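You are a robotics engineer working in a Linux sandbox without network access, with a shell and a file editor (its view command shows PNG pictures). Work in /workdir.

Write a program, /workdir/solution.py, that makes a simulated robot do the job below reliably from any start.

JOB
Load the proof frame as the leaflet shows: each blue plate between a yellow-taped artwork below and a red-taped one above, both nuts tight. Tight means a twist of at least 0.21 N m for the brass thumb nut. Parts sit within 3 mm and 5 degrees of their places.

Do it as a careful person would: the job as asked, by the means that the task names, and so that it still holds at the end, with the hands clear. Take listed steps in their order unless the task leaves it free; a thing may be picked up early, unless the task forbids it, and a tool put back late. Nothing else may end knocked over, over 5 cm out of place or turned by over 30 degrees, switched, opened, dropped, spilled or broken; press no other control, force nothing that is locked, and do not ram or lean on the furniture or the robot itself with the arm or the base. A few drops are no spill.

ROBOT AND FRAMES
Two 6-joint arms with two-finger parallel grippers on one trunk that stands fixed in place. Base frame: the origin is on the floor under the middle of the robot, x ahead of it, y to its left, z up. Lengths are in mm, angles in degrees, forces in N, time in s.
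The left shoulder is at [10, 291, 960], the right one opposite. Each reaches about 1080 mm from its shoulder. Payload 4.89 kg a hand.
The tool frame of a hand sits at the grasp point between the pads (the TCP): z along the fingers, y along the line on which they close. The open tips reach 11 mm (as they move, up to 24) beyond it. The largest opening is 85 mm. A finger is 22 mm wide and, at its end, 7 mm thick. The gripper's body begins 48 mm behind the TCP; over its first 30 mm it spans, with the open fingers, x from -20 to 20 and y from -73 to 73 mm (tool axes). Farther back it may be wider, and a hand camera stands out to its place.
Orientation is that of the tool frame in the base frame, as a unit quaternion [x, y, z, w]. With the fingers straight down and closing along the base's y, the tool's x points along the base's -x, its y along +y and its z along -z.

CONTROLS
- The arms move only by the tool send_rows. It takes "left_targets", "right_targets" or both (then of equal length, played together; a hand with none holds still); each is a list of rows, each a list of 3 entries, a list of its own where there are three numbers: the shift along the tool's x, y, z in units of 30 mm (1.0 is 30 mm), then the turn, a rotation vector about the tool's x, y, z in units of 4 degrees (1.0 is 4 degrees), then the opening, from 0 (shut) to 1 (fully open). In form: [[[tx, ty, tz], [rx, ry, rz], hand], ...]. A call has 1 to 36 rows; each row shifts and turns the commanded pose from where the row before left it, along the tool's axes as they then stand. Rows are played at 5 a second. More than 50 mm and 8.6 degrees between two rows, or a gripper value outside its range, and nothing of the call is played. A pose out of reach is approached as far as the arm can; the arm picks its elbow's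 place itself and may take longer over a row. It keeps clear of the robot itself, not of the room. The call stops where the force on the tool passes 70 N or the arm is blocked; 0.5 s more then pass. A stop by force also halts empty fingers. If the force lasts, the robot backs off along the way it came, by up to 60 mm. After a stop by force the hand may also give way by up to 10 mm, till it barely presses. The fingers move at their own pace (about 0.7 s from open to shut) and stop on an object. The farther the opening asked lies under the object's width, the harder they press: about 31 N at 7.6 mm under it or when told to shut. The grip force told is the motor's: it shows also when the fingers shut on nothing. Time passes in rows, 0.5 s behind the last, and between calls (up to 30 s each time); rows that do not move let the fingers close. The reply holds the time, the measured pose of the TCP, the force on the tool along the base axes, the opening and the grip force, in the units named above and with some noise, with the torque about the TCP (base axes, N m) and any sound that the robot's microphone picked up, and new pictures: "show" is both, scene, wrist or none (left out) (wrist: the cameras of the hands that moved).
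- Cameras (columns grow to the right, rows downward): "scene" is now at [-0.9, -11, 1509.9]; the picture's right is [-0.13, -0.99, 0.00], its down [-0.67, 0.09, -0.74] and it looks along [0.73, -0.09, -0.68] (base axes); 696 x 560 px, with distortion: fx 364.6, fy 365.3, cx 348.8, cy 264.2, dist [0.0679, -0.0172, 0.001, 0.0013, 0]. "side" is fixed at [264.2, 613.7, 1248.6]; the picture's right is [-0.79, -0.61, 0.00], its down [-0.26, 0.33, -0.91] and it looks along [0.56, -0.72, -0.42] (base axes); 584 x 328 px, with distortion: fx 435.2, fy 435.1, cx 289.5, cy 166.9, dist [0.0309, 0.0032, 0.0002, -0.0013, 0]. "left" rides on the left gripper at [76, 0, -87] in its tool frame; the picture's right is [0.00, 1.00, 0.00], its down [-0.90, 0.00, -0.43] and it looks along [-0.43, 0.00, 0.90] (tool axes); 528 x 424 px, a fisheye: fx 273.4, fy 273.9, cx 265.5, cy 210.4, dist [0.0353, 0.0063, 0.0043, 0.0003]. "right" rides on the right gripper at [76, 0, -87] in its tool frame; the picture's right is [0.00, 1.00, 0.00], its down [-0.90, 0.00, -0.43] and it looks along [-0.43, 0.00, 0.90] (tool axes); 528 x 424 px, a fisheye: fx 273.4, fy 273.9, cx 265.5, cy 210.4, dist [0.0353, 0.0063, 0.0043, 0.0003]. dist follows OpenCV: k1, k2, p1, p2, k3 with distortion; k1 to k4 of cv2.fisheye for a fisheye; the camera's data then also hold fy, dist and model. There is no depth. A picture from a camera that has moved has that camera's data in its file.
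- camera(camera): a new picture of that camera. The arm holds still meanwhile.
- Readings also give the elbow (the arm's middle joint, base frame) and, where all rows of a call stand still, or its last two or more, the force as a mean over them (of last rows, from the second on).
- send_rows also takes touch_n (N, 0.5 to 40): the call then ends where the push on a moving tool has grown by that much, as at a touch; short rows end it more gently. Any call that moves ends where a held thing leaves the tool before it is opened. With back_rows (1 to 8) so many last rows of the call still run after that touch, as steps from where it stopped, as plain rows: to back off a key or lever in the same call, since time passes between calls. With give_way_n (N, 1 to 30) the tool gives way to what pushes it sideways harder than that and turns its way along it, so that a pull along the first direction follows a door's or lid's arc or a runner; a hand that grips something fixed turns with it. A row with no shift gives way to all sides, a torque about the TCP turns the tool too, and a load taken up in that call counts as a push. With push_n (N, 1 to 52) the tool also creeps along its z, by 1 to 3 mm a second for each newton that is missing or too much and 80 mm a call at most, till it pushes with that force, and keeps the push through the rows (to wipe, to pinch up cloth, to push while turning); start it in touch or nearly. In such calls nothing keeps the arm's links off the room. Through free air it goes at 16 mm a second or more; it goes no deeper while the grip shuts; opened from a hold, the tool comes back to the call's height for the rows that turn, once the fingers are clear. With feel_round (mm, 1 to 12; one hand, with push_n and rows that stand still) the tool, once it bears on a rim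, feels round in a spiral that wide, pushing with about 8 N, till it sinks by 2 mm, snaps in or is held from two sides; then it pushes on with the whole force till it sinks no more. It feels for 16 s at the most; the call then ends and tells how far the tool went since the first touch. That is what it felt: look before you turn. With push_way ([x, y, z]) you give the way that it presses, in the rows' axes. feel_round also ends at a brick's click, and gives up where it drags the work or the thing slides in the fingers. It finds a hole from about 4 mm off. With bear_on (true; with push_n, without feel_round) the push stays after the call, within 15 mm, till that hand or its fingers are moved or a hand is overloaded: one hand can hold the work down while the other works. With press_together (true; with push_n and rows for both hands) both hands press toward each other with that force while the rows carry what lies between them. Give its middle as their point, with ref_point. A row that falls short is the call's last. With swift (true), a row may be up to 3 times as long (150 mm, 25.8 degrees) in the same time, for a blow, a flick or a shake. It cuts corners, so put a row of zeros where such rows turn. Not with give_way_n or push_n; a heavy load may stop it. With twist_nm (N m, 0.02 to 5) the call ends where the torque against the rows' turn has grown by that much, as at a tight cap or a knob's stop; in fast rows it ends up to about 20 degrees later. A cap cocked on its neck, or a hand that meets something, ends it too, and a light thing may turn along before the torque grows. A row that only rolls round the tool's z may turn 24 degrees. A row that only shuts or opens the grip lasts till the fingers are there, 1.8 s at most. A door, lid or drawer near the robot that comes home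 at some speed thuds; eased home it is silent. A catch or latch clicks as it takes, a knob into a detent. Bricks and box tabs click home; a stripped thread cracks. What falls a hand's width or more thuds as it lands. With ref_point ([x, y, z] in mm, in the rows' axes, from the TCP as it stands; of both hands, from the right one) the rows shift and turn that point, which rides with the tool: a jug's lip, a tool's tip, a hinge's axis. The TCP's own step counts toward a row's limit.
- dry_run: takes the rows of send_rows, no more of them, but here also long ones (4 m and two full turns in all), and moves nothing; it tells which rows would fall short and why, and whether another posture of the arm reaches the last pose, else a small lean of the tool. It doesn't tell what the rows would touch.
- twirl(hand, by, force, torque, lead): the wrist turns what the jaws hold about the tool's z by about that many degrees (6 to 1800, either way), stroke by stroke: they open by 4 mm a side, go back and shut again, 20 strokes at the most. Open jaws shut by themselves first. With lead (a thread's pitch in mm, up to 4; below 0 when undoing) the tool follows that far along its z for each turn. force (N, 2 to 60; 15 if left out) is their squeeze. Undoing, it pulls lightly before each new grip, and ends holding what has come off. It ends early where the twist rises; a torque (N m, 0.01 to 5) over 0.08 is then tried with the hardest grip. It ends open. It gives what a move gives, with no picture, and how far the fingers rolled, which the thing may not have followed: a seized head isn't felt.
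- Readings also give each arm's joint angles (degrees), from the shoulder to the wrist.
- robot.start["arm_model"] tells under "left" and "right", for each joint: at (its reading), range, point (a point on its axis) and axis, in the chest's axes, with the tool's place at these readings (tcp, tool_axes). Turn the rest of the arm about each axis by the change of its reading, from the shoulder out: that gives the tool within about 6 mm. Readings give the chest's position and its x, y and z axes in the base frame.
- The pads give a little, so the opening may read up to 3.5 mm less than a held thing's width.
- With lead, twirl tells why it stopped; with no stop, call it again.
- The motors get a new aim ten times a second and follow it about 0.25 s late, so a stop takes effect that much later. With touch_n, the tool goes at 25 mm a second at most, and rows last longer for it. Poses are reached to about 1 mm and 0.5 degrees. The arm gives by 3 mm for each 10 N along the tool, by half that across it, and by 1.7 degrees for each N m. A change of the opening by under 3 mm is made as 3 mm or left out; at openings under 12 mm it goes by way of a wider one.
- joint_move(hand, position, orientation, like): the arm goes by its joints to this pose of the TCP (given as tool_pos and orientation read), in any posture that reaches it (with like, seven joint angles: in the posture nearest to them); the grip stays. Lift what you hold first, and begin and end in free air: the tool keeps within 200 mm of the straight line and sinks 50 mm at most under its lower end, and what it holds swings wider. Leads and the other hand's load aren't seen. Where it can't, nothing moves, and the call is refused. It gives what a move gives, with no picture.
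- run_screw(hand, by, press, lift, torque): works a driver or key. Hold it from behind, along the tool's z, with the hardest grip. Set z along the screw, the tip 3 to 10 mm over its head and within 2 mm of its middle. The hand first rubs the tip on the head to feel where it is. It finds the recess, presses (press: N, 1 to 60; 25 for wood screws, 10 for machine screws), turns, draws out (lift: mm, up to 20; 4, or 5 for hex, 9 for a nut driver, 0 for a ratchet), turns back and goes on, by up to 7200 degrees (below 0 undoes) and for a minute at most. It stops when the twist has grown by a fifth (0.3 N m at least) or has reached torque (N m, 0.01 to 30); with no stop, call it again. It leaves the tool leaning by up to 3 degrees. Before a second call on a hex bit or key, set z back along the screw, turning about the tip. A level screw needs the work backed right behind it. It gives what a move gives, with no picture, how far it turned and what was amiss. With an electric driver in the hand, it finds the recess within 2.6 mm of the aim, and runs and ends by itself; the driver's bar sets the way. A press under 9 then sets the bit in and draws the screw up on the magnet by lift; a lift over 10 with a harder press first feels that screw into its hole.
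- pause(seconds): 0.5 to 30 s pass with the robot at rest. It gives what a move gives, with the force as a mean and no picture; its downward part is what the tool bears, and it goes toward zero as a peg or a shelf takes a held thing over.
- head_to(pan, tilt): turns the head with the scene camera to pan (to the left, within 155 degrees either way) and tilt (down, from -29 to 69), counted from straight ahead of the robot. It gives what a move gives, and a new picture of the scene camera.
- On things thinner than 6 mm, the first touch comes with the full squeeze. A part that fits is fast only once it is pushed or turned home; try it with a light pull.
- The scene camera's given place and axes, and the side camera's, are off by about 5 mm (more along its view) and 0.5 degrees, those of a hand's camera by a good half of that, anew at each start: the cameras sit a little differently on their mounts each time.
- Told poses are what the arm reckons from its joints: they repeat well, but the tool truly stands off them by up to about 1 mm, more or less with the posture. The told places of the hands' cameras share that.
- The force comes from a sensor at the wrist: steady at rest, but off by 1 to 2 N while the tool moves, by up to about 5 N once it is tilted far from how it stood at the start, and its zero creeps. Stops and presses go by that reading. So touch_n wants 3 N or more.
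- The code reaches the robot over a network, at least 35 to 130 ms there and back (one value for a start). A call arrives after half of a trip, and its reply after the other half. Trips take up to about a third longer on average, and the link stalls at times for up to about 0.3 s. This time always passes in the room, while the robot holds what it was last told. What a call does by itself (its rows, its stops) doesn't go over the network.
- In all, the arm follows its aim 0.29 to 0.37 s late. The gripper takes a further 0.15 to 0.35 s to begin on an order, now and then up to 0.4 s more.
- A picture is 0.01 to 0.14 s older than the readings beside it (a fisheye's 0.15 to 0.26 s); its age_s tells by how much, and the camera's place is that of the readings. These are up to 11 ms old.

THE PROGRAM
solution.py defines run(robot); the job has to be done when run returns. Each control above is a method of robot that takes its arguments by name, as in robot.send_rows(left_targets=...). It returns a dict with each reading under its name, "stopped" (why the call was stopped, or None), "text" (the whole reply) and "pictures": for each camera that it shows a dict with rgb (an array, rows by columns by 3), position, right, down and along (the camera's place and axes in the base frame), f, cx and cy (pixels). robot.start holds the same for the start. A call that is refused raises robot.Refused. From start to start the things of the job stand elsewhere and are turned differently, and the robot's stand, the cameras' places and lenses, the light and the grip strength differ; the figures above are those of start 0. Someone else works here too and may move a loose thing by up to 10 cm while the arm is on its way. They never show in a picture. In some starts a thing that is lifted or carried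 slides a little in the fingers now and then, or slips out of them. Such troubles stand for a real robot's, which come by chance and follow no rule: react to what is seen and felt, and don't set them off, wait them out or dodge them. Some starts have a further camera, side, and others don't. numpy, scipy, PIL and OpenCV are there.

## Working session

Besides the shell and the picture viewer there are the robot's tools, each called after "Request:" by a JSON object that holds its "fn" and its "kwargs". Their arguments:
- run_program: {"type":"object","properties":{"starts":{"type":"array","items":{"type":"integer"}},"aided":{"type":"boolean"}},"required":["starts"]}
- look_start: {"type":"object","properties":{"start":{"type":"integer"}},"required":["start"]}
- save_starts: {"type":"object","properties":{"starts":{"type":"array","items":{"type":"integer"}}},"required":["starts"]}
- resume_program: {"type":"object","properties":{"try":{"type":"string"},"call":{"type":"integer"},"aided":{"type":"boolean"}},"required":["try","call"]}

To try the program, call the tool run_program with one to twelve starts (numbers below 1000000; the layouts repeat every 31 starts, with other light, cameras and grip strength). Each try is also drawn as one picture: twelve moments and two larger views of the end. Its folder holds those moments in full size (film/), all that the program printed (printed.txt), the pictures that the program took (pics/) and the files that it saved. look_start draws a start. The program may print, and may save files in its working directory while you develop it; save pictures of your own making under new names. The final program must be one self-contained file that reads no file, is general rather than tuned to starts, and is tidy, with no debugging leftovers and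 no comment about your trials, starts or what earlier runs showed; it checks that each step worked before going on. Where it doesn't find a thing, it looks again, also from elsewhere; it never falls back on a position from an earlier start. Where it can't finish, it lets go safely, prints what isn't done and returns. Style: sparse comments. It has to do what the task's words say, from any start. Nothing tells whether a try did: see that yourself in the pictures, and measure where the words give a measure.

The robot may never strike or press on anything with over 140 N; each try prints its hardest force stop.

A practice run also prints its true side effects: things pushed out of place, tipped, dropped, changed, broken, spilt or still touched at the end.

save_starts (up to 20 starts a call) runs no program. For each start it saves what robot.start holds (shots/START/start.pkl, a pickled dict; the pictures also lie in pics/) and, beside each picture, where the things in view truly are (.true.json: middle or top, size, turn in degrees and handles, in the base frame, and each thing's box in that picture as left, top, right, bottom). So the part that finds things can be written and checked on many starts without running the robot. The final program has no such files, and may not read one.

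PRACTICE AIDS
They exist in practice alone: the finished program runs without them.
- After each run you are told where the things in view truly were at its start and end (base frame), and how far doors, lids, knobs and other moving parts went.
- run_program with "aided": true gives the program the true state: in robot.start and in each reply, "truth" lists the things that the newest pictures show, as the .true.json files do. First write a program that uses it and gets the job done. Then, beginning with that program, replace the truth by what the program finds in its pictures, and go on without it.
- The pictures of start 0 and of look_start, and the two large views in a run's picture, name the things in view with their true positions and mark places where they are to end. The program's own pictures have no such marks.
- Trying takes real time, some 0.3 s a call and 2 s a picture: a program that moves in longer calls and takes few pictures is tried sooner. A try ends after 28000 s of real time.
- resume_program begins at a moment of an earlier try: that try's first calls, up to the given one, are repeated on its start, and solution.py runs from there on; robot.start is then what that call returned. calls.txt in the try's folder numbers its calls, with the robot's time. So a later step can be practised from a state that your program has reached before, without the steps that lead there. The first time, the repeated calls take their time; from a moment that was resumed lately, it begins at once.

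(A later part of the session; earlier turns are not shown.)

```bash
cd /workdir && cat src/e_plan.py
```

```text
# ---------------------------------------------------------------- choosing grasps

# For flat parts: where along their length they may be taken, and the fingertips' heights above their underside.
PLACES = (-58, -45, -30, -15, -7, 0, 7, 15, 30, 45, 58), (-8, 0, 8)
TIP_HEIGHTS = {'yellow': (-6, -3), 'blue': (-6, -3), 'red': (-6, -3), 'lid': (-4, -1, 3.5)}
# For round parts: where along their axis they may be pinched, and where on the pads (sideways, and in from the tip).
PINCHES = {'pin': (25, 17, 8), 'meter': (17, 10.5, 6), 'nut': (10, 7.5)}
PAD_SPOTS = [(0, 6), (0, 4), (0, 2.5)] + [(side * x, depth) for x, depth in ((4, 3.5), (8, 2.7), (9.3, 4)) for side in (-1, 1)]
LEANS = np.unique(np.outer((-1, 1), (0, 2, 4, 6, 9, 12, 16, 20, 25, 30, 35, 40, 45, 50, 55)))
MOST_LEAN = 62.
CLEAR_LIFT = 35.
CAMERA = np.array(list(itertools.product((35, 100), (-22, 22), (-120, -72))), float)
Grasp = collections.namedtuple('Grasp', 'cost hand tool hold opening goal')


def block_points(blocks):
    """Points all over the blocks' faces."""
    points = []
    for corners in blocks:
        cube = corners.reshape(2, 2, 2, 3)
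        counts = [int(norm(np.diff(cube, axis=axis)).max() / 8) + 2 for axis in range(3)]
        grid = np.einsum('ia,jb,kc,abcd->ijkd', *(np.linspace([1, 0], [0, 1], n) for n in counts), cube)
        skin = np.ones(counts, bool)
        skin[1:-1, 1:-1, 1:-1] = False
        points.append(grid[skin])
    return np.vstack(points)


@functools.cache
def gripper_points(opening):
    return block_points(gripper_blocks(opening) + [CAMERA])


@functools.cache
def extremes(opening):
    """The corners of the hand, as homogeneous points."""
    return np.array([(*p, 1) for block in gripper_blocks(opening) + [CAMERA] for p in block])


def top_points(thing):
    """Points on the upper faces of a thing, the highest last."""
    points = []
    for x0, x1, y0, y1, _, z in SOLID[thing.kind]:
        slices = z if tilt_of(thing.T) < 1 else np.arange(0, z + .1, .7) if thing.kind in ROUND else (0, z)
        P = np.stack(np.meshgrid(np.arange(x0, x1 + .1, .7), np.arange(y0, y1 + .1, .7), slices), -1).reshape(-1, 3)
        P = apply(thing.T, P[norm(P[:, :2]) <= x1] if thing.kind in ROUND else P)
        points.append(P[np.argsort(P[:, 2])])
    return points


def underside(thing):
    return thing.blocks()[0][:, 2].min()


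def covers(upper, thing):
    """Whether a flat part lies over a thing."""
    if upper is thing or upper.kind in ROUND:
        return False
    T = face_up(upper.kind, upper.T)
    P = apply(inverse(T), block_points(thing.blocks()))
    gaps = -P[:, 2:] / max(T[2, 2], .1)
    above = np.abs(P + gaps * T[2, :3])[:, :2] < np.divide(SIZE[upper.kind][:2], 2) + 1
    return (above & (gaps > 2)).all(1).any()


def gap_between(thing, other):
    return cdist(*(block_points(t.blocks())[:, :2] for t in (thing, other))).min()


class Relief:
    """The heights of things on a millimetre grid, widened by a tight and by a roomy margin."""

    def __init__(self, things, level, front=0):
        self.level = level
        top = np.zeros((1400, 1800), np.float32)
        top[int(max(front, 0)):] = level - 1.6
        for P in itertools.chain(*map(top_points, things)):
            cells = self.cells(P)
            top[cells] = np.maximum(top[cells], P[:, 2])
        self.tight, self.roomy = (cv2.dilate(top, cv2.getStructuringElement(cv2.MORPH_ELLIPSE, (n, n))) for n in (5, 15))

    @staticmethod
    def cells(P):
        return tuple(np.clip(P[:, :2] + [.5, 1000.5], 0, [1399, 1799]).astype(int).T)

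    def crowding(self, tool, opening, width):
        """The cost of having the hand here, with the jaws anywhere from width to opening."""
        P = apply(tool, np.vstack([gripper_points(round(opening)), gripper_points(round(width))]))
        cells = self.cells(P)
        if (P[:, 2] - self.tight[cells]).min() < 1 or apply(tool, CAMERA)[:, 2].min() < self.level + 8:
            return np.inf
        return 15. * ((P[:, 2] - self.roomy[cells]).min() < 1)

    def guesses(self, kind, centre, extent, step=2.):
        """Middles and axes of a round part for all the ways in which it might rest around centre."""
        _, width, height = SIZE[kind]
        ranges = (np.arange(c - e, c + e + .1, step) for c, e in zip(centre, np.broadcast_to(extent, 2)))
        places = np.stack(np.meshgrid(*ranges, 0), -1).reshape(-1, 3)

        def floor(offset):
            return np.maximum(self.tight[self.cells(places + offset)], self.level)

        def guess(z, axis):
            return np.stack([np.c_[places[:, :2], z], np.broadcast_to(axis, places.shape)], 1)

        guesses = [guess(floor(0) + height / 2, axis) for axis in [UP] + [-UP] * (kind != 'pin')]
        for yaw in range(0, 180, 10):
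            axis = turn([0, 0, yaw])[0]
            low, high = (floor(s * height * axis) for s in (-.45, .45))
            pitch = np.arcsin(np.clip((high - low) / height, -1, 1))
            leaning = np.outer(np.cos(pitch), axis) + np.outer(np.sin(pitch), UP)
            guesses += [guess(floor(0) + width / 2, axis), guess((low + high + width) / 2, leaning)[np.abs(pitch) > .1]]
        return np.vstack(guesses)

    def lift_to_clear(self, P):
        return (np.maximum(self.roomy[self.cells(P)], self.level + RAIL_TOP) - P[:, 2]).max()

    def bears(self, thing):
        """Whether the thing's place is free."""
        return all(self.roomy[self.cells(P)].max() < underside(thing) + 2 for P in top_points(thing))

    def leaves_free(self, thing):
        return self.tight[self.cells(block_points(thing.blocks()))].max() < self.level


def strain(hand, tools, wall, margin=3):
    """The cost of these tool poses for the arm, infinite where it can't take them."""
    spare = np.minimum(spare_reach(hand, tools), spare_reach(hand, tools, CLEAR_LIFT))
    roll = np.abs(np.degrees(np.arctan2(-tools[..., 1, 0], -tools[..., 0, 0])))
    lean = np.degrees(np.arccos(np.clip(-tools[..., 2, 2], -1, 1)))
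    possible = ((spare > margin) & (wrist_of(tools)[..., 1] > wall) & (roll < 135)
                & (lean < MOST_LEAN) & (tools[..., 0, 2] > -.62))
    return np.where(possible, .04 * roll + .15 * np.maximum(20 - spare, 0) + 1.5 * np.maximum(lean - 50, 0), np.inf)


def combinations(*ranges):
    return (a.ravel().astype(float) for a in np.meshgrid(*ranges))


def poses(positions, rotations):
    T = np.tile(np.eye(4), (len(positions), 1, 1))
    T[:, :3, :3], T[:, :3, 3] = rotations, positions
    return T


def euler(axes, *angles):
    return Rotation.from_euler(axes, np.stack(angles, -1), degrees=True).as_matrix()


def lean_cost(lean, R):
    """Leaning costs more with the camera on the low side."""
    return np.abs(lean) * np.where(R[:, 2, 0] < -.01, 1.3, 1)


def grasps(thing, level, front):
    """Ways to take a thing: tool poses, the same in the thing's frame once gripped, openings and costs."""
    if thing.kind in ROUND:
        return round_grasps(thing, level)
    return [np.concatenate(parts) for parts in zip(edge_grasps(thing, level, front), face_grasps(thing))]


def round_grasps(thing, level):
    kind, T = thing.kind, thing.T
    _, width, height = SIZE[kind]
    axis = T[:3, 2]
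    heading = np.degrees(np.arctan2(axis[1], axis[0])) * (tilt_of(T) > 1)
    yaw, lean, spot, pinch, play = combinations(range(0, 360, 15), LEANS, range(len(PAD_SPOTS)), PINCHES[kind], (17, 9))
    x, depth = np.array(PAD_SPOTS)[spot.astype(int)].T
    R = euler('ZY', heading + yaw, lean) @ DOWN
    closing = R[:, :, 1]
    by_ends = (np.abs(closing @ axis) > .99) & (pinch == height / 2) & (abs(axis[2]) < .1)
    span = np.where(by_ends, height, width)
    middle = T[:3, 3] + np.outer(pinch, axis)
    tools = poses(middle - R[:, :, 0] * x[:, None] - R[:, :, 2] * (tip_length(span) - depth)[:, None], R)

    # Closing jaws square the part up.
    z = np.where(by_ends[:, None], axis, axis - closing * (closing @ axis)[:, None]) + 1e-9 * UP
    z /= norm(z)[:, None]
    y = np.where(by_ends[:, None], T[:3, 1], closing)
    gripped = poses(middle - z * pinch[:, None], np.stack([np.cross(y, z), y, z], 2))

    corner = middle[:, 2] + depth * R[:, 2, 2] - 11 * np.abs(R[:, 2, 0]) - x * R[:, 2, 0]
    keep = (by_ends | (np.abs(closing @ axis) < .2) & (np.abs(x) < 9)) & (corner > level - .5)
    cost = (lean_cost(lean, R) + 2 * (6 - depth) + 1.2 * np.abs(x) + 6 * (play < 10) + 30 * by_ends
            + 2 * (pinch != PINCHES[kind][0]))
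    return tools[keep], np.linalg.inv(gripped[keep]) @ tools[keep], (span + play)[keep], cost[keep]


def edge_grasps(thing, level, front):
    kind, T = thing.kind, face_up(thing.kind, thing.T)
    _, width, height = SIZE[kind]
    roll = np.degrees(np.arctan2(T[2, 1], T[2, 2]))
    skews, places, plays = (-25, -12, 0, 12, 25), PLACES[kind == 'lid'], (14, 7)
    if kind == 'lid':
        skews, leans, askew, plays = (0,), np.arange(-33, 34, 3), 25, (14, 7, 4)
    elif T[2, 3] < level + 2:
        skews, leans, askew = (0,), np.zeros(1), 10
    else:
        leans, askew = np.arange(-32, 33, 4), 10 if T[2, 3] - abs(T[2, 1]) * width / 2 < level + 3 else 20
    leans = leans[(np.abs(leans - roll) < askew) & (np.abs(leans - roll / 2) < abs(roll) / 2 + 10)]
    flip, skew, lean, along, side, depth, play = combinations((0, 180), skews, leans, places, LEANS[2:-2],
                                                              TIP_HEIGHTS[kind], plays)
    sense, mismatch = np.cos(np.radians(flip)), roll - lean
    R = euler('ZXY', yaw_of(T) + flip + skew, lean * sense, side) @ DOWN

    span = width * np.cos(np.radians(mismatch)) + height * np.abs(np.sin(np.radians(mismatch)))
    tip = tip_length(span)
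    fingers = np.outer(span, (-.5, .5))
    corners = R[:, 2, 1:2] * fingers + (R[:, 2, 2] * tip - 11 * np.abs(R[:, 2, 0]))[:, None]
    middle = apply(T, np.stack([along, 0 * along, 0 * along + height / 2], 1))
    edges = middle[:, 2:] - T[2, 2] * height / 2 + T[2, 1] * np.outer(sense, (-.5, .5)) * width
    overhangs = middle[:, 0] + 40 * np.abs(R[:, 0, 1]) + 15 < front
    lowest = np.where(overhangs, 0, level) - corners.min(1) + 7 * np.abs(R[:, 2, 1])
    z = np.maximum((edges + depth[:, None] - corners).min(1), lowest)
    overlap = (edges + T[2, 2] * height - corners - z[:, None]).min(1)

    # The strip of the pads that meets the thing is centred on its middle.
    across = np.linspace(-11, 11, 23)
    deep = ((middle[:, 2] - z)[:, None] - R[:, 2, :1] * across) / R[:, 2, 2:]
    meets = deep <= np.maximum(tip, deep.min(1))[:, None]
    x, d = ((meets * a).sum(1) / meets.sum(1) for a in (across, deep))
    tools = poses(middle - R[:, :, 0] * x[:, None] - R[:, :, 2] * d[:, None], R)
    tools[:, 2, 3] = z

    # Closing jaws square up a skewed sheet, and roll the thick lid parallel to themselves if it nearly is.
    yields = (kind == 'lid') * (np.abs(mismatch) < 10) * mismatch
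    settle = Rotation.from_rotvec(np.outer(yields, T[:3, 0]) - np.outer(skew, UP), degrees=True).as_matrix()
    settled = poses(middle, settle) @ poses(tools[:, :3, 3] - middle, R)

    slant = np.radians(np.abs(skew))
    openings = span / np.cos(slant) + np.where(np.abs(side) < 15, 22, 9) * np.tan(slant) + play
    cost = (lean_cost(side, R) + 2 * np.abs(lean) + 2 * np.abs(mismatch) + .4 * np.abs(along) + 1.5 * np.abs(skew)
            + 2 * (depth - depth.min(initial=0)) + 6 * (play < 10) + 20 * (play < 5) + 30 * np.maximum(2.5 - overlap, 0))
    # A skewed sheet must meet the pads' whole width, or it wedges under their tips.
    square = (skew == 0) | (overlap - 22 * np.abs(R[:, 2, 0]) > 1.8)
    # To topple over, a sheet has to hang from its upper end.
    hangs = (thing.T[2, 2] > 0) | (np.abs(side) < 35) | (along * sense * np.sign(side) >= 30)
    keep = (overlap > 1.8) & square & hangs & (openings <= 85)
    return tools[keep], inverse(thing.T) @ settled[keep], openings[keep], cost[keep]


def face_grasps(thing):
    """Ways to stand a steeply leaning part up on its low edge and take it by its faces."""
    T, (_, width, height) = thing.T, SIZE[thing.kind]
    rise = abs(T[2, 1]) * width / 2
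    depths = (20, 13, 7) if rise > 16 else ()
    flip, along, side, depth = combinations((0, 180), PLACES[thing.kind == 'lid'], LEANS[np.abs(LEANS) <= 20], depths)
    R = euler('ZY', yaw_of(T) + flip, side) @ DOWN
    opening = np.abs(T[2, 2:0:-1]) @ (width, height) + 9
    tips = middle_of(thing) + np.outer(along, T[:3, 0]) + np.outer(rise - depth, UP)
    tools = poses(tips - R[:, :, 2] * tip_length(opening), R)
    upright = np.eye(3) if rise <= 16 else euler('ZYX', yaw_of(T), -np.degrees(np.arcsin(T[2, 0])), 90 * np.sign(T[2, 1]))
    stood = pose(middle_of(thing) + (width / 2 - rise) * UP, upright) @ pose((0, 0, -height / 2))
    return tools, inverse(stood) @ tools, opening + 0 * side, 80 + 2 * np.abs(side) + .4 * np.abs(along) - depth


def tipped(kind, holds, goal):
    """The tool poses, relative to the goal, from which a flat part settles there once it is let go.

    The jaws stay level if they can, with the part resting on a long edge. To turn over, it stands on its end."""
    flip = inverse(goal) @ face_up(kind, goal)
    holds = flip @ holds
    x, y, z = holds[:, :3, 2].T
    roll = np.clip(np.degrees(np.arctan2(y, -z)), -65, 65)
    angles = np.where(z[:, None] > .3, np.outer(np.sign(x), (0, 80, 0)), np.outer(roll, (-1, 0, 0)))
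    pivots = np.cross(np.sign(angles), UP) * SIZE[kind] / 2
    return flip @ poses(pivots, Rotation.from_rotvec(angles, degrees=True).as_matrix()) @ poses(-pivots, np.eye(3)) @ holds


# ---------------------------------------------------------------- sliding sheets over the bench

# Where a sheet may be pushed: poses on its edges, with x pointing inward.
PUSH_POINTS = [flat(0, 0, 0, half) @ point for half in (0, 180)
               for point in [flat(x, 28, 0, -90) for x in (-58, -30, 0, 30, 58)] + [flat(70, y, 0, 180) for y in (-18, 0, 18)]]
Push = collections.namedtuple('Push', 'hand tools goal lift')


def give(T, point, obstacles, step=5., radius=50.):
    """The least motion by which a sheet yields to a step of the finger without entering an obstacle, or None."""
    P = apply(inverse(T), obstacles)[:, :2]
    gaps = np.abs(P) - (70, 28)
    gap = gaps.max(1)
    near = (gap > -3) & (gap < 8)
    normals = np.vstack([(-np.sign(P) * (gaps == gap[:, None]))[near], point[:2, 0]])
    P = np.vstack([P[near], point[:2, 3]])
    arms = (P[:, 0] * normals[:, 1] - P[:, 1] * normals[:, 0]) / radius
    E = np.vstack([normals.T, arms, np.r_[np.minimum(-gap[near], 0), step] / step])
    rest = E @ nnls(E, np.array([0, 0, 0, 1.]))[0] - (0, 0, 0, 1)
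    if rest[3] > -.25:
        return None
    x, y, spin = -rest[:3] / rest[3] * step
    return T @ flat(x, y, 0, np.degrees(spin / radius))


def slides(T, obstacles):
    """The ways in which one push can slide a sheet: the point pushed and the sheet's poses."""
    obstacles = obstacles[norm(obstacles - T[:3, 3]) < 160]
    for point in PUSH_POINTS:
        way = [T]
        while len(way) < 15 and abs(wrap(yaw_of(way[-1]) - yaw_of(T))) < 40:
            way.append(give(way[-1], point, obstacles))
            if way[-1] is None:
                break
            if len(way) % 3 == 0:
                yield point, list(way)


def pushing_tools(point, way, lift):
    """Ways of the shut fingers for a push. On the bench they lean, so that their sharp edge leads."""
    for lean, swing, flip in itertools.product((4, 22) if lift else (22, 30, 38), (0, -20, 20, -40, 40), (0, 180)):
        tool = hand_pose((0, 0, 0), swing + flip, lean * turn([0, 0, swing])[:2, 0])
        edge = apply(tool, (11 * np.sign(-tool[2, 0]), 0, tip_length(0)))
        tool = shifted(tool, -edge - (1 + 7 * abs(np.sin(np.radians(swing))), 0, -lift))
        yield np.array([way[0] @ point @ shifted(tool, (-7, 0, 0))] + [T @ point @ tool for T in way])
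```

```bash
cd /workdir && cat src/f_bench.py
```

```text
# ---------------------------------------------------------------- getting round the bench

PARKED = {'left': hand_pose((450, 500, 1000)), 'right': hand_pose((340, -330, 860))}
CRUISE = 85.
COUNT = {'meter': 1, 'nut': 2, 'yellow': 2, 'blue': 2, 'red': 2}
# The heights and rolls at which a flat part may lie after a fall.
FALLEN = [(height, 0) for height in (8, 25, 42, 55)] + [(0, roll) for roll in (-55, -30, 30, 55)]


class Bench:
    """What stands on the bench, and how the arms move and look above it."""

    def __init__(self, robot):
        self.robot = robot
        self.arms = {hand: Arm(robot, hand) for hand in HANDS}
        self.arm = self.arms['right']
        self.base = self.holder = None
        self.fixtures, self.loose, self.seated, self.tight = [], [], [], []
        self.lookouts, self.tried = [], []
        self.stage = self.wanted = self.last_seen = None
        self.wall = self.front = -np.inf

    def placed(self):
        return [Thing(kind, self.base.T @ seat) for kind, seat in self.seated]

    def things(self):
        return [self.base] + self.fixtures + self.loose + self.placed()

    def in_hand(self):
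        return [Thing(self.arm.held.kind, self.arm.carried())] if self.arm.held else []

    def hands(self):
        return sorted(HANDS, key=lambda hand: hand != self.arm.hand)

    def nearest_hand(self, p):
        return max(HANDS, key=lambda hand: spare_reach(hand, hand_pose(p)) + 60 * (hand == self.arm.hand))

    def within_reach(self, T):
        T = shifted(T, [0, max(0, self.wall - 3 - wrist_of(T)[1]), 0])
        while spare_reach(self.arm.hand, T) < 1:
            back = (SHOULDER[self.arm.hand] - wrist_of(T)) * [1, 1, 0]
            T = shifted(T, 2 * back / norm(back))
        return T

    def follow(self, *goals, **options):
        """Moves along a route, bent inward where it leaves the arm's reach."""
        step = 30. if self.arm.held else 45.
        self.arm.move(*map(self.within_reach, self.arm.path(goals, step - 4, 7.)), step=step, **options)

    def relief(self, *without):
        things = [thing for thing in self.things() if thing not in without and thing.kind not in without]
        return Relief(things, self.arm.level, self.front)

    def floor(self, kind):
        """What a fallen round part may rest on. It rolls under loose sheets."""
        things = [self.base] + [thing for thing in self.fixtures + self.placed() if thing.kind not in (kind, 'leaflet')]
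        return Relief(things, self.arm.level)

    def at_height(self, T, height):
        """T with the lowest point of the hand and its load at this height above the bench."""
        return raised(T, self.arm.level + height - self.arm.lowest(T))

    def headroom(self, route):
        """How high to travel along a route: a load is carried no higher than it has to be."""
        if not self.arm.held:
            return CRUISE
        relief, points = self.relief(), self.arm.points()
        return min(CRUISE, 14 + max(relief.lift_to_clear(apply(self.at_height(T, 0), points))
                                    for T in self.arm.path(route, 12, 4)))

    def travel(self, goal, opening=None):
        """Up, across above everything on the way, and gently down to the goal."""
        arm, route = self.arm, [goal]
        if arm.held and abs(yaw_and_lean(goal)[0] - yaw_and_lean(arm.aim)[0]) > 45:
            spot = goal[:3, 3] - (50, 0, 0)
            route = [pose(spot, arm.aim[:3, :3]), pose(spot, goal[:3, :3]), goal]
        elif arm.held and arm.held.kind in LAYERS and arm.aim[0, 3] > goal[0, 3] + 20:
            route = [pose((goal[0, 3], *arm.aim[1:3, 3]), arm.aim[:3, :3]), goal]
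        if arm.held and not arm.holds_flat():
            route = arm.path(route, 1000, 19)
        height = self.headroom(route)
        start, *route = (max(T, self.at_height(T, height), key=lambda T: T[2, 3]) for T in [arm.aim] + route)
        if start[2, 3] > arm.aim[2, 3] + 2:
            self.follow(start)
        if opening is not None:
            arm.asked = opening
        if route[-1][2, 3] > goal[2, 3] + 2:
            self.follow(*route)
            self.follow(goal, rest=2, touch_n=6)
        else:
            self.follow(*route, rest=2)

    def use(self, hand):
        if hand != self.arm.hand:
            self.travel(PARKED[self.arm.hand], 85)
            self.arm = self.arms[hand]
            self.relevel()
        return self.arm

    def relevel(self):
        """Each arm reckons the bench's height a little differently."""
        rise = self.arm.level - self.base.T[2, 3]
        for thing in [self.base] + self.fixtures + self.loose:
            thing.T = raised(thing.T, rise)

    def look_from(self, p, yaw=0., lean=(0, 0), most_lean=20):
        """A picture with the hand at p, leaning or staying short if that is too far."""
        back = (SHOULDER[self.arm.hand] - p)[:2]
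        for extra in range(0, most_lean + 1, 5):
            T = hand_pose(p, yaw, lean + extra * back / norm(back))
            if spare_reach(self.arm.hand, T) > 3:
                break
        self.travel(T, None if self.arm.held else 85)
        return hide(self.arm.look(), self.in_hand())

    def sight_base(self):
        """The frame's base as the head camera sees it."""
        for pan, tilt in ((-12, 42), (-30, 42), (8, 42), (-12, 30)):
            view = View(self.robot.head_to(pan=pan, tilt=tilt)['pictures']['scene'])
            found = find(view, 'base', BENCH, (820, -100), (250, 500), 3, .55, 3.)
            if found:
                return Thing('base', found[0][0])
        raise Trouble('the frame is not in sight')

    def calibrate(self):
        """Measures the hand camera's mount and the bench's height on the frame's base."""
        arm, side = self.arm, SIDE[self.arm.hand]
        for attempt in range(3):
            shots = [((-25, 10, 190), 0, 0), ((-25, 170, 190), 0, 0), ((0, 95, 115), -90, 0), ((0, 95, 115), 0, -20),
                     ((0, 95, 115), 90, 0)]
            views = [self.look_from(self.base.T[:3, 3] + (x - 20 * attempt, y * side, z), yaw, (lean, 0))
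                     for (x, y, z), yaw, lean in shots]
            for T, _ in find(views[0], 'base', BENCH, self.base.T[:2, 3], 40 + 50 * attempt, 2, .4, 3.)[:1]:
                mount, T, share = calibrate(views, arm.mount, T, OUTLINE['base'])
                if share > .7:
                    arm.mount, arm.level = mount, T[2, 3]
                    self.relevel()
                    self.base.T = T
                    self.lookouts += [(arm.hand, view) for view in views[:2]]
                    return
        raise Trouble(f'the {arm.hand} camera does not make out the frame')

    def check_base(self, views, reaches=(4, 2), least=.5):
        """Keeps the pose of the base up to date."""
        views = [hide(view, self.placed() + self.in_hand()) for view in views]
        T, share = fit(views, self.base.T, OUTLINE['base'], (0, 1, 5), reaches, (1, 1, 1, .3, .3, .3), .12)
        if share > least:
            self.base.T = T
        return share > least

    def find_base(self):
        side, last = SIDE[self.arm.hand], self.base.T
        for offset in ((-25, 0, 200), (-60, 80 * side, 260), (-110, 0, 150)):
            view = self.look_from(last[:3, 3] + offset)
            if self.check_base([view]):
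                return
            for self.base.T, _ in find(view, 'base', self.arm.level, last[:2, 3], 130, 4, .25, 3.):
                if abs(wrap(yaw_of(self.base.T) - yaw_of(last))) > 90:
                    self.base.T = self.base.T @ flat(0, 0, 0, 180)
                if self.check_base([view], (8, 4, 2), .65):
                    return
            self.base.T = last
        raise Trouble('the frame is not where it was')

    def scan(self, view, lost=None):
        """Brings the list of loose parts up to date with a picture from high above. A lost one may lie in any way."""
        centre = view.T[:2, 3] + 110 * view.T[:2, 2] / norm(view.T[:2, 2])
        for kind, count in (COUNT | {'lid': 1} if lost == 'lid' else COUNT).items():
            places = [thing.T for thing in self.placed() if thing.kind == kind]
            if len(places) == count:
                continue
            rests = [(0, 0)] if kind in ROUND else [(8, 0)] if kind != lost else FALLEN + [(8, 180)] * (kind in ARTWORKS)
            least = .74 if kind in LAYERS else .62
            found = [T for T, _ in find(view, kind, self.arm.level, centre, (230, 300), 4, least, rests=rests)
                     if all(apart(T, place) > 25 for place in places) and share_in_view(view, kind, T) > .75
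                     and -8 < underside(Thing(kind, T)) - self.arm.level < (STUD_TOP + 5 if kind == lost else DECK + 14)]
            for thing in self.known(kind):
                gone = share_in_view(view, kind, thing.T) == 1 and refit([view], kind, thing.T)[1] < .3
                if gone or any(apart(T, thing.T) < 25 or count == 1 for T in found):
                    self.loose.remove(thing)
            self.loose += [Thing(kind, T) for T in found[:count]]

    def known(self, kind):
        return [thing for thing in self.loose if thing.kind == kind]

    def sockets(self):
        return [self.holder.T @ pose((x, 0, 0)) for x in SOCKETS]

    def in_holder(self, thing):
        return thing.kind == 'pin' and any(norm((T - thing.T)[:3, 3]) < 3 for T in self.sockets())

    def check_holder(self, view):
        """Keeps the poses of the holder and of the pins in it up to date."""
        T, share = refit([view], 'holder', self.holder.T)
        if share < .6:
            found = find(hide(view, [self.base]), 'holder', self.arm.level, T[:2, 3], 130, 3, .65)
            if not found:
                raise Trouble('the holder of the pins is not where it was')
            T = found[0][0]
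        for pin in [pin for pin in self.loose if self.in_holder(pin)]:
            pin.T = T @ inverse(self.holder.T) @ pin.T
        self.holder.T = T

    def look_round(self, thing):
        """Measures a round part that may lie in any way. False if it is not there."""
        middle = middle_of(thing)
        above = np.r_[middle[:2], max(middle[2] + 60, self.arm.level + 78)]
        views = [self.look_from(above + offset, most_lean=30) for offset in ((20, -60, 0), (20, 60, 0), (65, 0, 0))]
        standing_pin = thing.kind == 'pin' and tilt_of(thing.T) < 1
        guesses = self.floor(thing.kind).guesses(thing.kind, middle[:2], 5 if standing_pin else 14)
        T, share = locate(views, thing.kind, guesses[guesses[:, 1, 2] == 1] if standing_pin else guesses)
        if share < (.25 if thing.kind != 'pin' else .02 if standing_pin else .07):
            return False
        thing.T = T
        return True

    def on_rails(self, views, T):
        """The lid's pose if it lies level on rails."""
        return fit(views, flat(*T[:2, 3], self.arm.level + RAIL_TOP, yaw_of(T)), OUTLINE['lid'])[0]

    def survey_middle(self):
        """Finds the lid on its stand and the holder of the pins."""
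        for offset in ((0, 0, 190), (-60, 50, 230), (30, -40, 170), (-90, 90, 200), (-20, 60, 260)):
            view = self.look_from(self.base.T[:3, 3] + offset)
            self.scan(view)
            if not self.known('lid'):
                behind = self.base.T[:2, 3] + (120, 0)
                for T, _ in find(hide(view, [self.base]), 'lid', self.arm.level + RAIL_TOP, behind, (90, 140), 4, .55)[:1]:
                    self.loose.append(Thing('lid', self.on_rails([view], T)))
            if not self.holder:
                for T, _ in find(hide(view, [self.base]), 'holder', self.arm.level, self.base.T[:2, 3], 260, 3, .78)[:1]:
                    self.holder = Thing('holder', T)
            if self.holder and self.known('lid'):
                break
        else:
            raise Trouble('the lid or the pins are not in sight')
        lid = self.known('lid')[0].T
        stand = flat(*lid[:2, 3], self.arm.level, yaw_of(lid) + 180 * (lid[0, 1] < 0))
        self.fixtures += [self.holder, Thing('stand', stand), Thing('leaflet', stand @ LEAFLET_BEHIND_STAND)]
        self.loose += [Thing('pin', T) for T in self.sockets()]
        self.wall = stand[1, 3] - 265

    def survey_side(self):
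        """Finds the sheets and their rack on the side of the arm in use."""
        side, racks = SIDE[self.arm.hand], []
        for x, y, z in ((-70, 270, 250), (30, 300, 230), (-30, 220, 200)):
            view = self.look_from(self.base.T[:3, 3] + (x, y * side, z), most_lean=5)
            self.lookouts.append((self.arm.hand, view))
            self.scan(view)
            sheets = [thing for thing in self.loose if thing.kind in LAYERS and (thing.T - self.base.T)[1, 3] * side > 150]
            if sheets:
                centre = self.base.T[0, 3], np.median([thing.T[1, 3] for thing in sheets])
                opaque = [self.base] + self.known('blue')
                racks.append(find_rack(hide(view, opaque), self.arm.level, centre, 0))
            if len(sheets) >= 3 and len(racks) >= 2:
                break
        T, share = max(racks, key=lambda f: f[1], default=(None, 0))
        if share > .25:
            self.fixtures.append(Thing('rack', T))

    def find_front(self):
        """Measures where the bench's front edge is."""
        edge = line((0, 90, 0), (0, -90, 0), BRIGHT)
        for y in (-140, 0, 140):
            T = flat(self.holder.T[0, 3] - 80, self.holder.T[1, 3] + y, self.arm.level)
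            view = self.look_from(T[:3, 3] + (130, 0, 150))
            T, share = fit([view], T, edge, (0,), (30, 12, 4, 2))
            if share > .8:
                self.front = T[0, 3]
                return
        raise Trouble("the bench's edge is not in sight")

    def survey(self):
        for hand in HANDS:
            self.arm = self.arms[hand]
            self.travel(PARKED[hand], 85)
        self.base = self.sight_base()
        self.wall = self.base.T[1, 3] - 228
        self.calibrate()
        self.survey_middle()
        self.survey_side()
        self.use('left')
        self.calibrate()
        self.survey_side()

    def count_pins(self):
        """Looks which sockets of the holder have a pin."""
        self.use(self.nearest_hand(self.holder.T[:3, 3]))
        view = self.look_from(self.holder.T[:3, 3] + (10, 0, 130))
        self.check_holder(view)
        self.loose = [thing for thing in self.loose if not self.in_holder(thing)]
        self.loose += [Thing('pin', T) for T in self.sockets() if is_filled(view, raised(T, 12))]

    def pick_out(self, kind, pictures):
        """Looks for a tumbled round part in pairs of pictures from the survey and from now."""
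        others = [thing for thing in self.things() if thing.kind in ROUND + ('leaflet',)]
        if kind == 'pin':
            others += [Thing('pin', T) for T in self.sockets()]
            sights = [(hide(view, others, 5), changes(before, view, self.arm.level)) for before, view in pictures]
        else:
            views = [hide(view, others + [thing for thing in self.loose if thing.kind in LAYERS]) for _, view in pictures]
            sights = [(view, tint(view, kind)) for view in views]
        guesses = self.floor(kind).guesses(kind, self.base.T[:2, 3] - (20, 0), (200, 440), 2.5)
        for thing in others:
            guesses = guesses[norm(guesses[:, 0, :2] - thing.T[:2, 3]) > 10]
        guesses = likeliest(sights, kind, guesses)
        for guess in sorted(guesses, key=lambda guess: sum(norm(guess[0] - p) < 12 for p in self.tried))[:3]:
            self.tried.append(guess[0])
            thing = Thing(kind, round_pose(kind, *guess))
            self.use(self.nearest_hand(guess[0] + 70 * UP))
            if self.look_round(thing):
                self.loose.append(thing)
                return

    def sweep(self, kind):
        """Looks for a part that has gone missing, from all the places of the survey."""
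        count, pictures = len(self.known(kind)), []
        if kind == 'pin':
            self.count_pins()
        hands = self.hands()
        for hand, before in sorted(self.lookouts, key=lambda lookout: hands.index(lookout[0])):
            if len(self.known(kind)) > count:
                return
            self.use(hand)
            self.travel(before.tool, 85)
            view = self.arm.look()
            pictures.append((before, view))
            self.scan(view, kind)
        if kind in ROUND and len(self.known(kind)) <= count:
            self.pick_out(kind, pictures)
        for x, side in itertools.product((50, -90), (1, -1)):
            if kind not in ROUND and len(self.known(kind)) <= count:
                p = self.base.T[:3, 3] + (x, 150 * side, 190)
                self.use(self.nearest_hand(p))
                self.scan(self.look_from(p, -90 * side), kind)
        if len(self.known(kind)) <= count:
            raise Trouble(f'a {NAME[kind]} is nowhere in sight')
```

```bash
cd /workdir && sed -n 1,290p src/g_job.py
```

```text
# ---------------------------------------------------------------- the job

# The parts' seats on the base, in the order of the leaflet.
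SEATS = {'meter': [flat(0, 0, FLOOR)],
         'pin': [flat(x, HOLE_Y, DECK - 16) for x in PIN_HOLES],
         'yellow': [flat(x, 0, DECK) for x in PEDESTALS],
         'blue': [flat(x, 0, DECK + 3) for x in PEDESTALS],
         'red': [flat(x, 0, DECK + 4) for x in PEDESTALS],
         'lid': [flat(0, 0, DECK + 7)],
         'nut': [flat(x, 0, STUD_TOP - 8.5) for x in STUDS]}
# How high above its seat a part may be let go, being well into its holes.
ENGAGED = {'meter': 4, 'pin': 8, 'yellow': 9, 'blue': 9, 'red': 8.5, 'lid': 6, 'nut': 4}
NUT_HOME = DECK + 15.5
PROOF_TWIST, LAST_TWIST = .24, .35
PATIENCE = 20


class Job(Bench):

    def best_grasp(self, thing, goals, exact, hands=HANDS, holding=False):
        """The cheapest way to take a thing and set it down at one of the goals, or None."""
        kind, here = thing.kind, self.relief(thing)
        there = self.relief(thing, *LAYERS) if exact and kind in LAYERS else here
        goals, extra = np.array([T for T, _ in goals]), np.array([cost for _, cost in goals])
        if holding:
            tools, holds, openings, base_costs = [self.arm.T], self.arm.hold[None], [None], np.zeros(1)
        else:
            tools, holds, openings, base_costs = grasps(thing, self.arm.level, self.front)
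        if not len(holds):
            return None
        last_holds = holds if exact or kind in ROUND else tipped(kind, holds, goals[0])
        usable = (last_holds[:, :3, 2] @ goals[:, 2, :3].T).min(1) < -np.cos(np.radians(MOST_LEAN))
        if exact and kind not in ROUND:
            usable &= np.abs(holds[:, 2, 1]) < .1
        best = Grasp(np.inf, *[None] * 5)
        for hand in hands:
            costs = np.where(usable, base_costs, np.inf)
            if not holding:
                costs += strain(hand, tools, self.wall) + 6 * (hand != self.arm.hand)
            for i in np.argsort(costs):
                width = grip_width(kind, holds[i])
                if costs[i] + extra.min() >= best.cost:
                    break
                cost = costs[i] + (0 if holding else here.crowding(tools[i], openings[i], width))
                if cost >= best.cost:
                    continue
                ends = goals @ last_holds[i]
                totals = cost + extra + strain(hand, ends, self.wall - 6 * holding, 4 - 4 * holding)
                if not exact:
                    totals[(ends[:, 2] @ extremes(round(width)).T).min(1) < self.arm.level - .6 - 2 * holding] = np.inf
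                for j in np.argsort(totals):
                    if totals[j] >= best.cost:
                        break
                    total = totals[j] + there.crowding(raised(ends[j], 2 * holding), width + 10, width)
                    if total < best.cost:
                        best = Grasp(total, hand, tools[i], holds[i], openings[i], goals[j])
        return best if best.hand else None

    def to_seat(self, thing, seat, **options):
        if thing.kind not in LAYERS and tilt_of(thing.T) > 1:
            return None
        yaws = range(0, 360, 15) if thing.kind in ROUND else (0,)
        return self.best_grasp(thing, [(self.base.T @ seat @ flat(0, 0, 0, yaw), 0) for yaw in yaws], True, **options)

    def resting_places(self, thing, tilt):
        """Free poses for a thing with its axis at this tilt: on the bench for round parts, raised for flat ones."""
        kind, level = thing.kind, self.arm.level
        racks = [rack.T for rack in self.fixtures if rack.kind == 'rack']
        if kind in LAYERS:
            spots = [T @ flat(x, 0, RAIL_TOP, yaw) @ rolled(kind, tilt)
                     for T in racks for x in range(-105, 106, 15) for yaw in (-90, 90)]
        elif kind == 'lid':
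            spots = [stand.T @ flat(0, y, RAIL_TOP, yaw) for stand in self.fixtures if stand.kind == 'stand'
                     for y in (0, -14) for yaw in (0, 180)]
            spots += [T @ flat(x, 0, RAIL_TOP, yaw) for T in racks if T[1, 3] > self.base.T[1, 3]
                      for x in (-110, -90, -65) for yaw in (-90, 90)]
            spots += [self.holder.T @ flat(x, 0, RAIL_TOP, yaw) for x in (-55, 0, 55) for yaw in (0, 180)]
        else:
            height = SIZE[kind][1 if tilt == 90 else 2] / 2
            axes = [turn([0, 0, yaw])[:, 0] for yaw in (90, 135, -135, -90)] if tilt == 90 else [UP * (1 - tilt / 90)]
            spots = [round_pose(kind, (self.base.T[0, 3] + x, self.base.T[1, 3] + y, level + height), axis)
                     for x in (-145, -115, -85) for y in range(-180, 241, 30) for axis in axes]
        relief = self.relief(thing)
        return [T for T in spots if relief.bears(Thing(kind, T))
                and (self.wanted in (None, thing) or gap_between(Thing(kind, T), self.wanted) > 30)]

    def to_rest(self, thing, seat, rising=False, **options):
        """A way to a free spot from which the thing gets on with a fresh grip.

        If it can, a tumbled round part rises by a quarter turn and a sheet on its face turns over."""
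        step = 90 if thing.kind in ROUND else 180
        tilt = step * round(tilt_of(thing.T) / step)
        # Which end of a pin is its point shows only once it lies flat.
        sure = thing.kind != 'pin' or abs(tilt_of(thing.T) - tilt) < 1
        for new_tilt in sorted({max(tilt - step * sure, 0), *[tilt] * (not rising)}):
            spots = self.resting_places(thing, new_tilt)
            yaws = (0,) if thing.kind not in ROUND else (0, 180) if new_tilt == 90 else range(0, 360, 45)
            for _ in range(8):
                goals = [(T @ flat(0, 0, 0, yaw), .05 * (apart(T, self.base.T @ seat) + apart(T, thing.T)))
                         for T in spots for yaw in yaws]
                grasp = goals and self.best_grasp(thing, goals, False, **options)
                if not grasp:
                    break
                was, thing.T = thing.T, grasp.goal
                onward = self.to_rest(thing, seat, rising=True) if new_tilt else self.to_seat(thing, seat)
                thing.T = was
                if onward:
                    return grasp
                axis = 2 if thing.kind in ROUND else 0
                spots = [T for T in spots if apart(T, grasp.goal) > 40 or T[:3, axis] @ grasp.goal[:3, axis] < .9]
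        return None

    def cost_to_take(self, thing, relief):
        """What it costs to take a sheet that lies on the bench."""
        tools, _, openings, costs = grasps(thing, self.arm.level, self.front)
        if len(costs) and relief.leaves_free(thing):
            costs = costs + np.minimum(*(strain(hand, tools, self.wall + 4, 6) for hand in HANDS))
            for i in np.argsort(costs)[:np.isfinite(costs).sum()]:
                crowding = relief.crowding(tools[i], openings[i], SIZE[thing.kind][1])
                if np.isfinite(crowding):
                    return costs[i] + 2 * crowding
        return np.inf

    def to_push(self, point, way, relief, height):
        """A push at a point of a sheet's edge that is at this height above the bench, or None."""
        for lift, hand in itertools.product((height - 3, height - .5) if height > 5 else (0,), self.hands()):
            for tools in pushing_tools(point, way, lift):
                if (np.isfinite(strain(hand, tools, self.wall)).all()
                        and all(np.isfinite(relief.crowding(tool, 0, 0)) for tool in tools[::2])):
                    return Push(hand, tools, way[-1], lift)
        return None

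    def to_slide(self, thing):
        """The first of the pushes that bring a sheet to where it can be taken, or None.

        The thin plate has to overhang the bench's edge for that."""
        level, relief = self.arm.level, self.relief(thing)
        obstacles = np.vstack([P[::7] for other in self.things() if other is not thing and other.T[2, 3] < level + 3
                               for P in top_points(other)])
        obstacles = np.unique((obstacles[:, :2] / 2).round(), axis=0) * 2
        obstacles = np.c_[obstacles, np.full(len(obstacles), level)]
        low = max(self.front + 22, self.holder.T[0, 3] - 60), self.wall - 150
        high = self.holder.T[0, 3] + 360, self.wall + 690
        order, visited = itertools.count(), set()
        lying = face_up(thing.kind, thing.T)
        queue = [(0, 0, 0, None, None, [flat(*lying[:2, 3], level, yaw_of(lying))])]
        best, least = None, np.inf
        while queue and queue[0][0] < least and len(visited) < 600:
            _, _, cost, first, point, way = heapq.heappop(queue)
            T = way[-1]
            cell = *(T[:2, 3] // 8), yaw_of(T) % 180 // 8
            if point is not None:
                height = 0 if first else (lying @ point)[2, 3] - level
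                push = cell not in visited and self.to_push(point, way, relief, height)
                if not push:
                    continue
                first = first or push
                total = cost + self.cost_to_take(Thing(thing.kind, T), relief)
                if total < least:
                    best, least = first, total
            visited.add(cell)
            for point, way in slides(T, obstacles):
                T, onward = way[-1], cost + 30 + 1.5 * len(way)
                if (T[:2, 3] > low).all() and (T[:2, 3] < high).all():
                    left = 1.5 * (T[0, 3] - low[0]) + 60 * abs(T[1, 0]) if thing.kind == 'blue' else 20
                    heapq.heappush(queue, (onward + left, next(order), onward, first, point, way))
        return best

    def plan(self, thing, seat):
        """A grasp for the thing, a push if it has to be slid first, or None."""
        if any(covers(other, thing) for other in self.loose):
            return None
        slidable = thing.kind in LAYERS and underside(thing) < self.arm.level + 4
        ways = [self.to_seat, self.to_rest] if thing.kind == self.stage else [self.to_rest]
        # A sheet that is pinched off the bench sits too shallow in the jaws to be seated well.
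        for way in ways[::-1] if slidable and tilt_of(thing.T) < 3 else ways:
            grasp = way(thing, seat)
            if grasp:
                return grasp
        if slidable and thing.kind == 'blue' and np.isinf(self.front):
            self.find_front()
            return self.plan(thing, seat)
        return self.to_slide(thing) if slidable else None

    def in_the_way(self, thing, seat):
        """The loose part that has to go before the thing can be taken."""
        near = [other for other in self.loose if other is not thing and gap_between(other, thing) < 40]
        for other in sorted(near, key=lambda other: (not covers(other, thing), gap_between(other, thing))):
            self.loose.remove(other)
            helps = covers(other, thing) or self.plan(thing, seat)
            self.loose.append(other)
            if helps:
                return other
        raise Trouble(f'there is no way to take the {NAME[thing.kind]}')

    def inspect(self, thing, plan):
        """Measures a thing from close by, with the hand that is to take it."""
        self.use(plan.hand if plan else self.nearest_hand(thing.T[:3, 3]))
        kind = thing.kind
        if self.in_holder(thing):
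            self.check_holder(self.close_view(thing, plan))
            return
        tumbled = kind == 'pin' or kind in ROUND and tilt_of(thing.T) > 1
        if not (not tumbled and self.look_square(thing, plan) or kind in ROUND and self.look_round(thing)):
            self.loose.remove(thing)
            raise Trouble(f'the {NAME[kind]} is not where it was')

    def close_view(self, thing, plan):
        if not isinstance(plan, Grasp):
            return self.look_from(thing.T[:3, 3] + (-20, 0, 130), most_lean=30)
        self.travel(raised(plan.tool, 65), plan.opening)
        return self.arm.look()

    def look_square(self, thing, plan):
        """Measures a flat part, or a round one that stands. False if it is not there."""
        kind, level = thing.kind, self.arm.level
        if kind == 'lid':
            views = [self.look_from(apply(thing.T, (x, 0, 0)) + (-25, 0, 115), most_lean=30) for x in (-110, 110)]
            self.check_base(views)
        else:
            views = [self.close_view(thing, plan)]
        if abs(thing.T[2, 1]) > .15:
            views += [self.look_from(thing.T[:3, 3] + (0, side * SIZE[kind][0] / 4, 110), -90 * side) for side in (1, -1)]
        least = .8 if kind in ROUND else .6
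        T, share = refit(views, kind, thing.T)
        if share < least:
            rests = [(thing.T[2, 3] - level, 0)] + ([] if kind in ROUND else FALLEN + [(8, 180)] * (kind in ARTWORKS))
            for T, _ in find(views[-1], kind, level, thing.T[:2, 3], 30, 2, .5, rests=rests)[:1]:
                T, share = refit(views, kind, T)
        if share < least:
            return False
        if kind == 'lid':
            on_rails = tilt_of(T) < 2 and abs(T[2, 3] - level - RAIL_TOP) < 3
            T = facing_its_holes(views, self.on_rails(views, T) if on_rails else T)
        thing.T = T
        return True

    def touch_bench(self, T):
        """Sets the fingertips down on the bench, which they should meet at the tool pose T."""
        if self.arm.feel(raised(T, 4), 5, 4) or not self.arm.feel(raised(T, -5), 3, 1):
            raise Trouble('the bench is not felt where it should be')

    def push(self, thing, push):
        arm = self.use(push.hand)
        self.travel(raised(push.tools[0], CLEAR_LIFT), 0)
        if not push.lift:
            self.touch_bench(push.tools[0])
        elif arm.feel(push.tools[0]):
            raise Trouble(f'something is in the way at the {NAME[thing.kind]}')
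        glide = (arm.T - push.tools[0])[2, 3] - .5
        way = [raised(T, glide) for T in push.tools]
        arm.play(arm.path(way, 7.5, 5.) + way[-1:], touch_n=12)
        thing.T = push.goal @ rolled(thing.kind, 180 * (thing.T[2, 2] < 0))
        self.follow(raised(arm.aim, CLEAR_LIFT))

    def pinch_off_bench(self, thing, grasp):
        """Closes the jaws with the lower fingertip gliding on the bench."""
        arm, width = self.arm, grip_width(thing.kind, grasp.hold)

        def at(T, opening):
            opening = max(opening, width)
            T = nudge(T, [0, 0, tip_length(width) - tip_length(opening), 0, 0, 0])
            return raised(T, abs(T[2, 1]) * (opening - width) / 2)

        start = at(grasp.tool, grasp.opening)
        self.touch_bench(start)
        end = shifted(grasp.tool, (arm.aim - start)[:3, 3] + .5 * UP)
        openings = np.repeat(np.arange(grasp.opening, max(width - 7, 0), -3.2), 3)
        arm.play([at(end, opening) for opening in openings], openings)
        if thing.kind in LAYERS and arm.opening < width - 3:
            raise Trouble(f'the grip missed the {NAME[thing.kind]}')

    def stand_up(self, thing, grasp):
        """Closes the jaws toward the low edge of a leaning part."""
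        foot = thing.T[:3, 1] * (1, 1, 0) * -np.sign(thing.T[2, 1]) * SIZE[thing.kind][1] / 2
        shares = np.repeat(np.linspace(0, 1, 8), 3)
        self.arm.play([shifted(self.arm.aim, s * foot) for s in shares], grasp.opening + shares * (16 - grasp.opening))

    def approach(self, thing, seat):
        """Looks at a thing, and slides it if need be, till there is a grasp for it. None if there is no way."""
        looked_with = None
        for _ in range(25):
            plan = self.plan(thing, seat)
            if looked_with and not plan:
                break
            if plan and plan.hand == looked_with:
                if isinstance(plan, Grasp):
                    return plan
```

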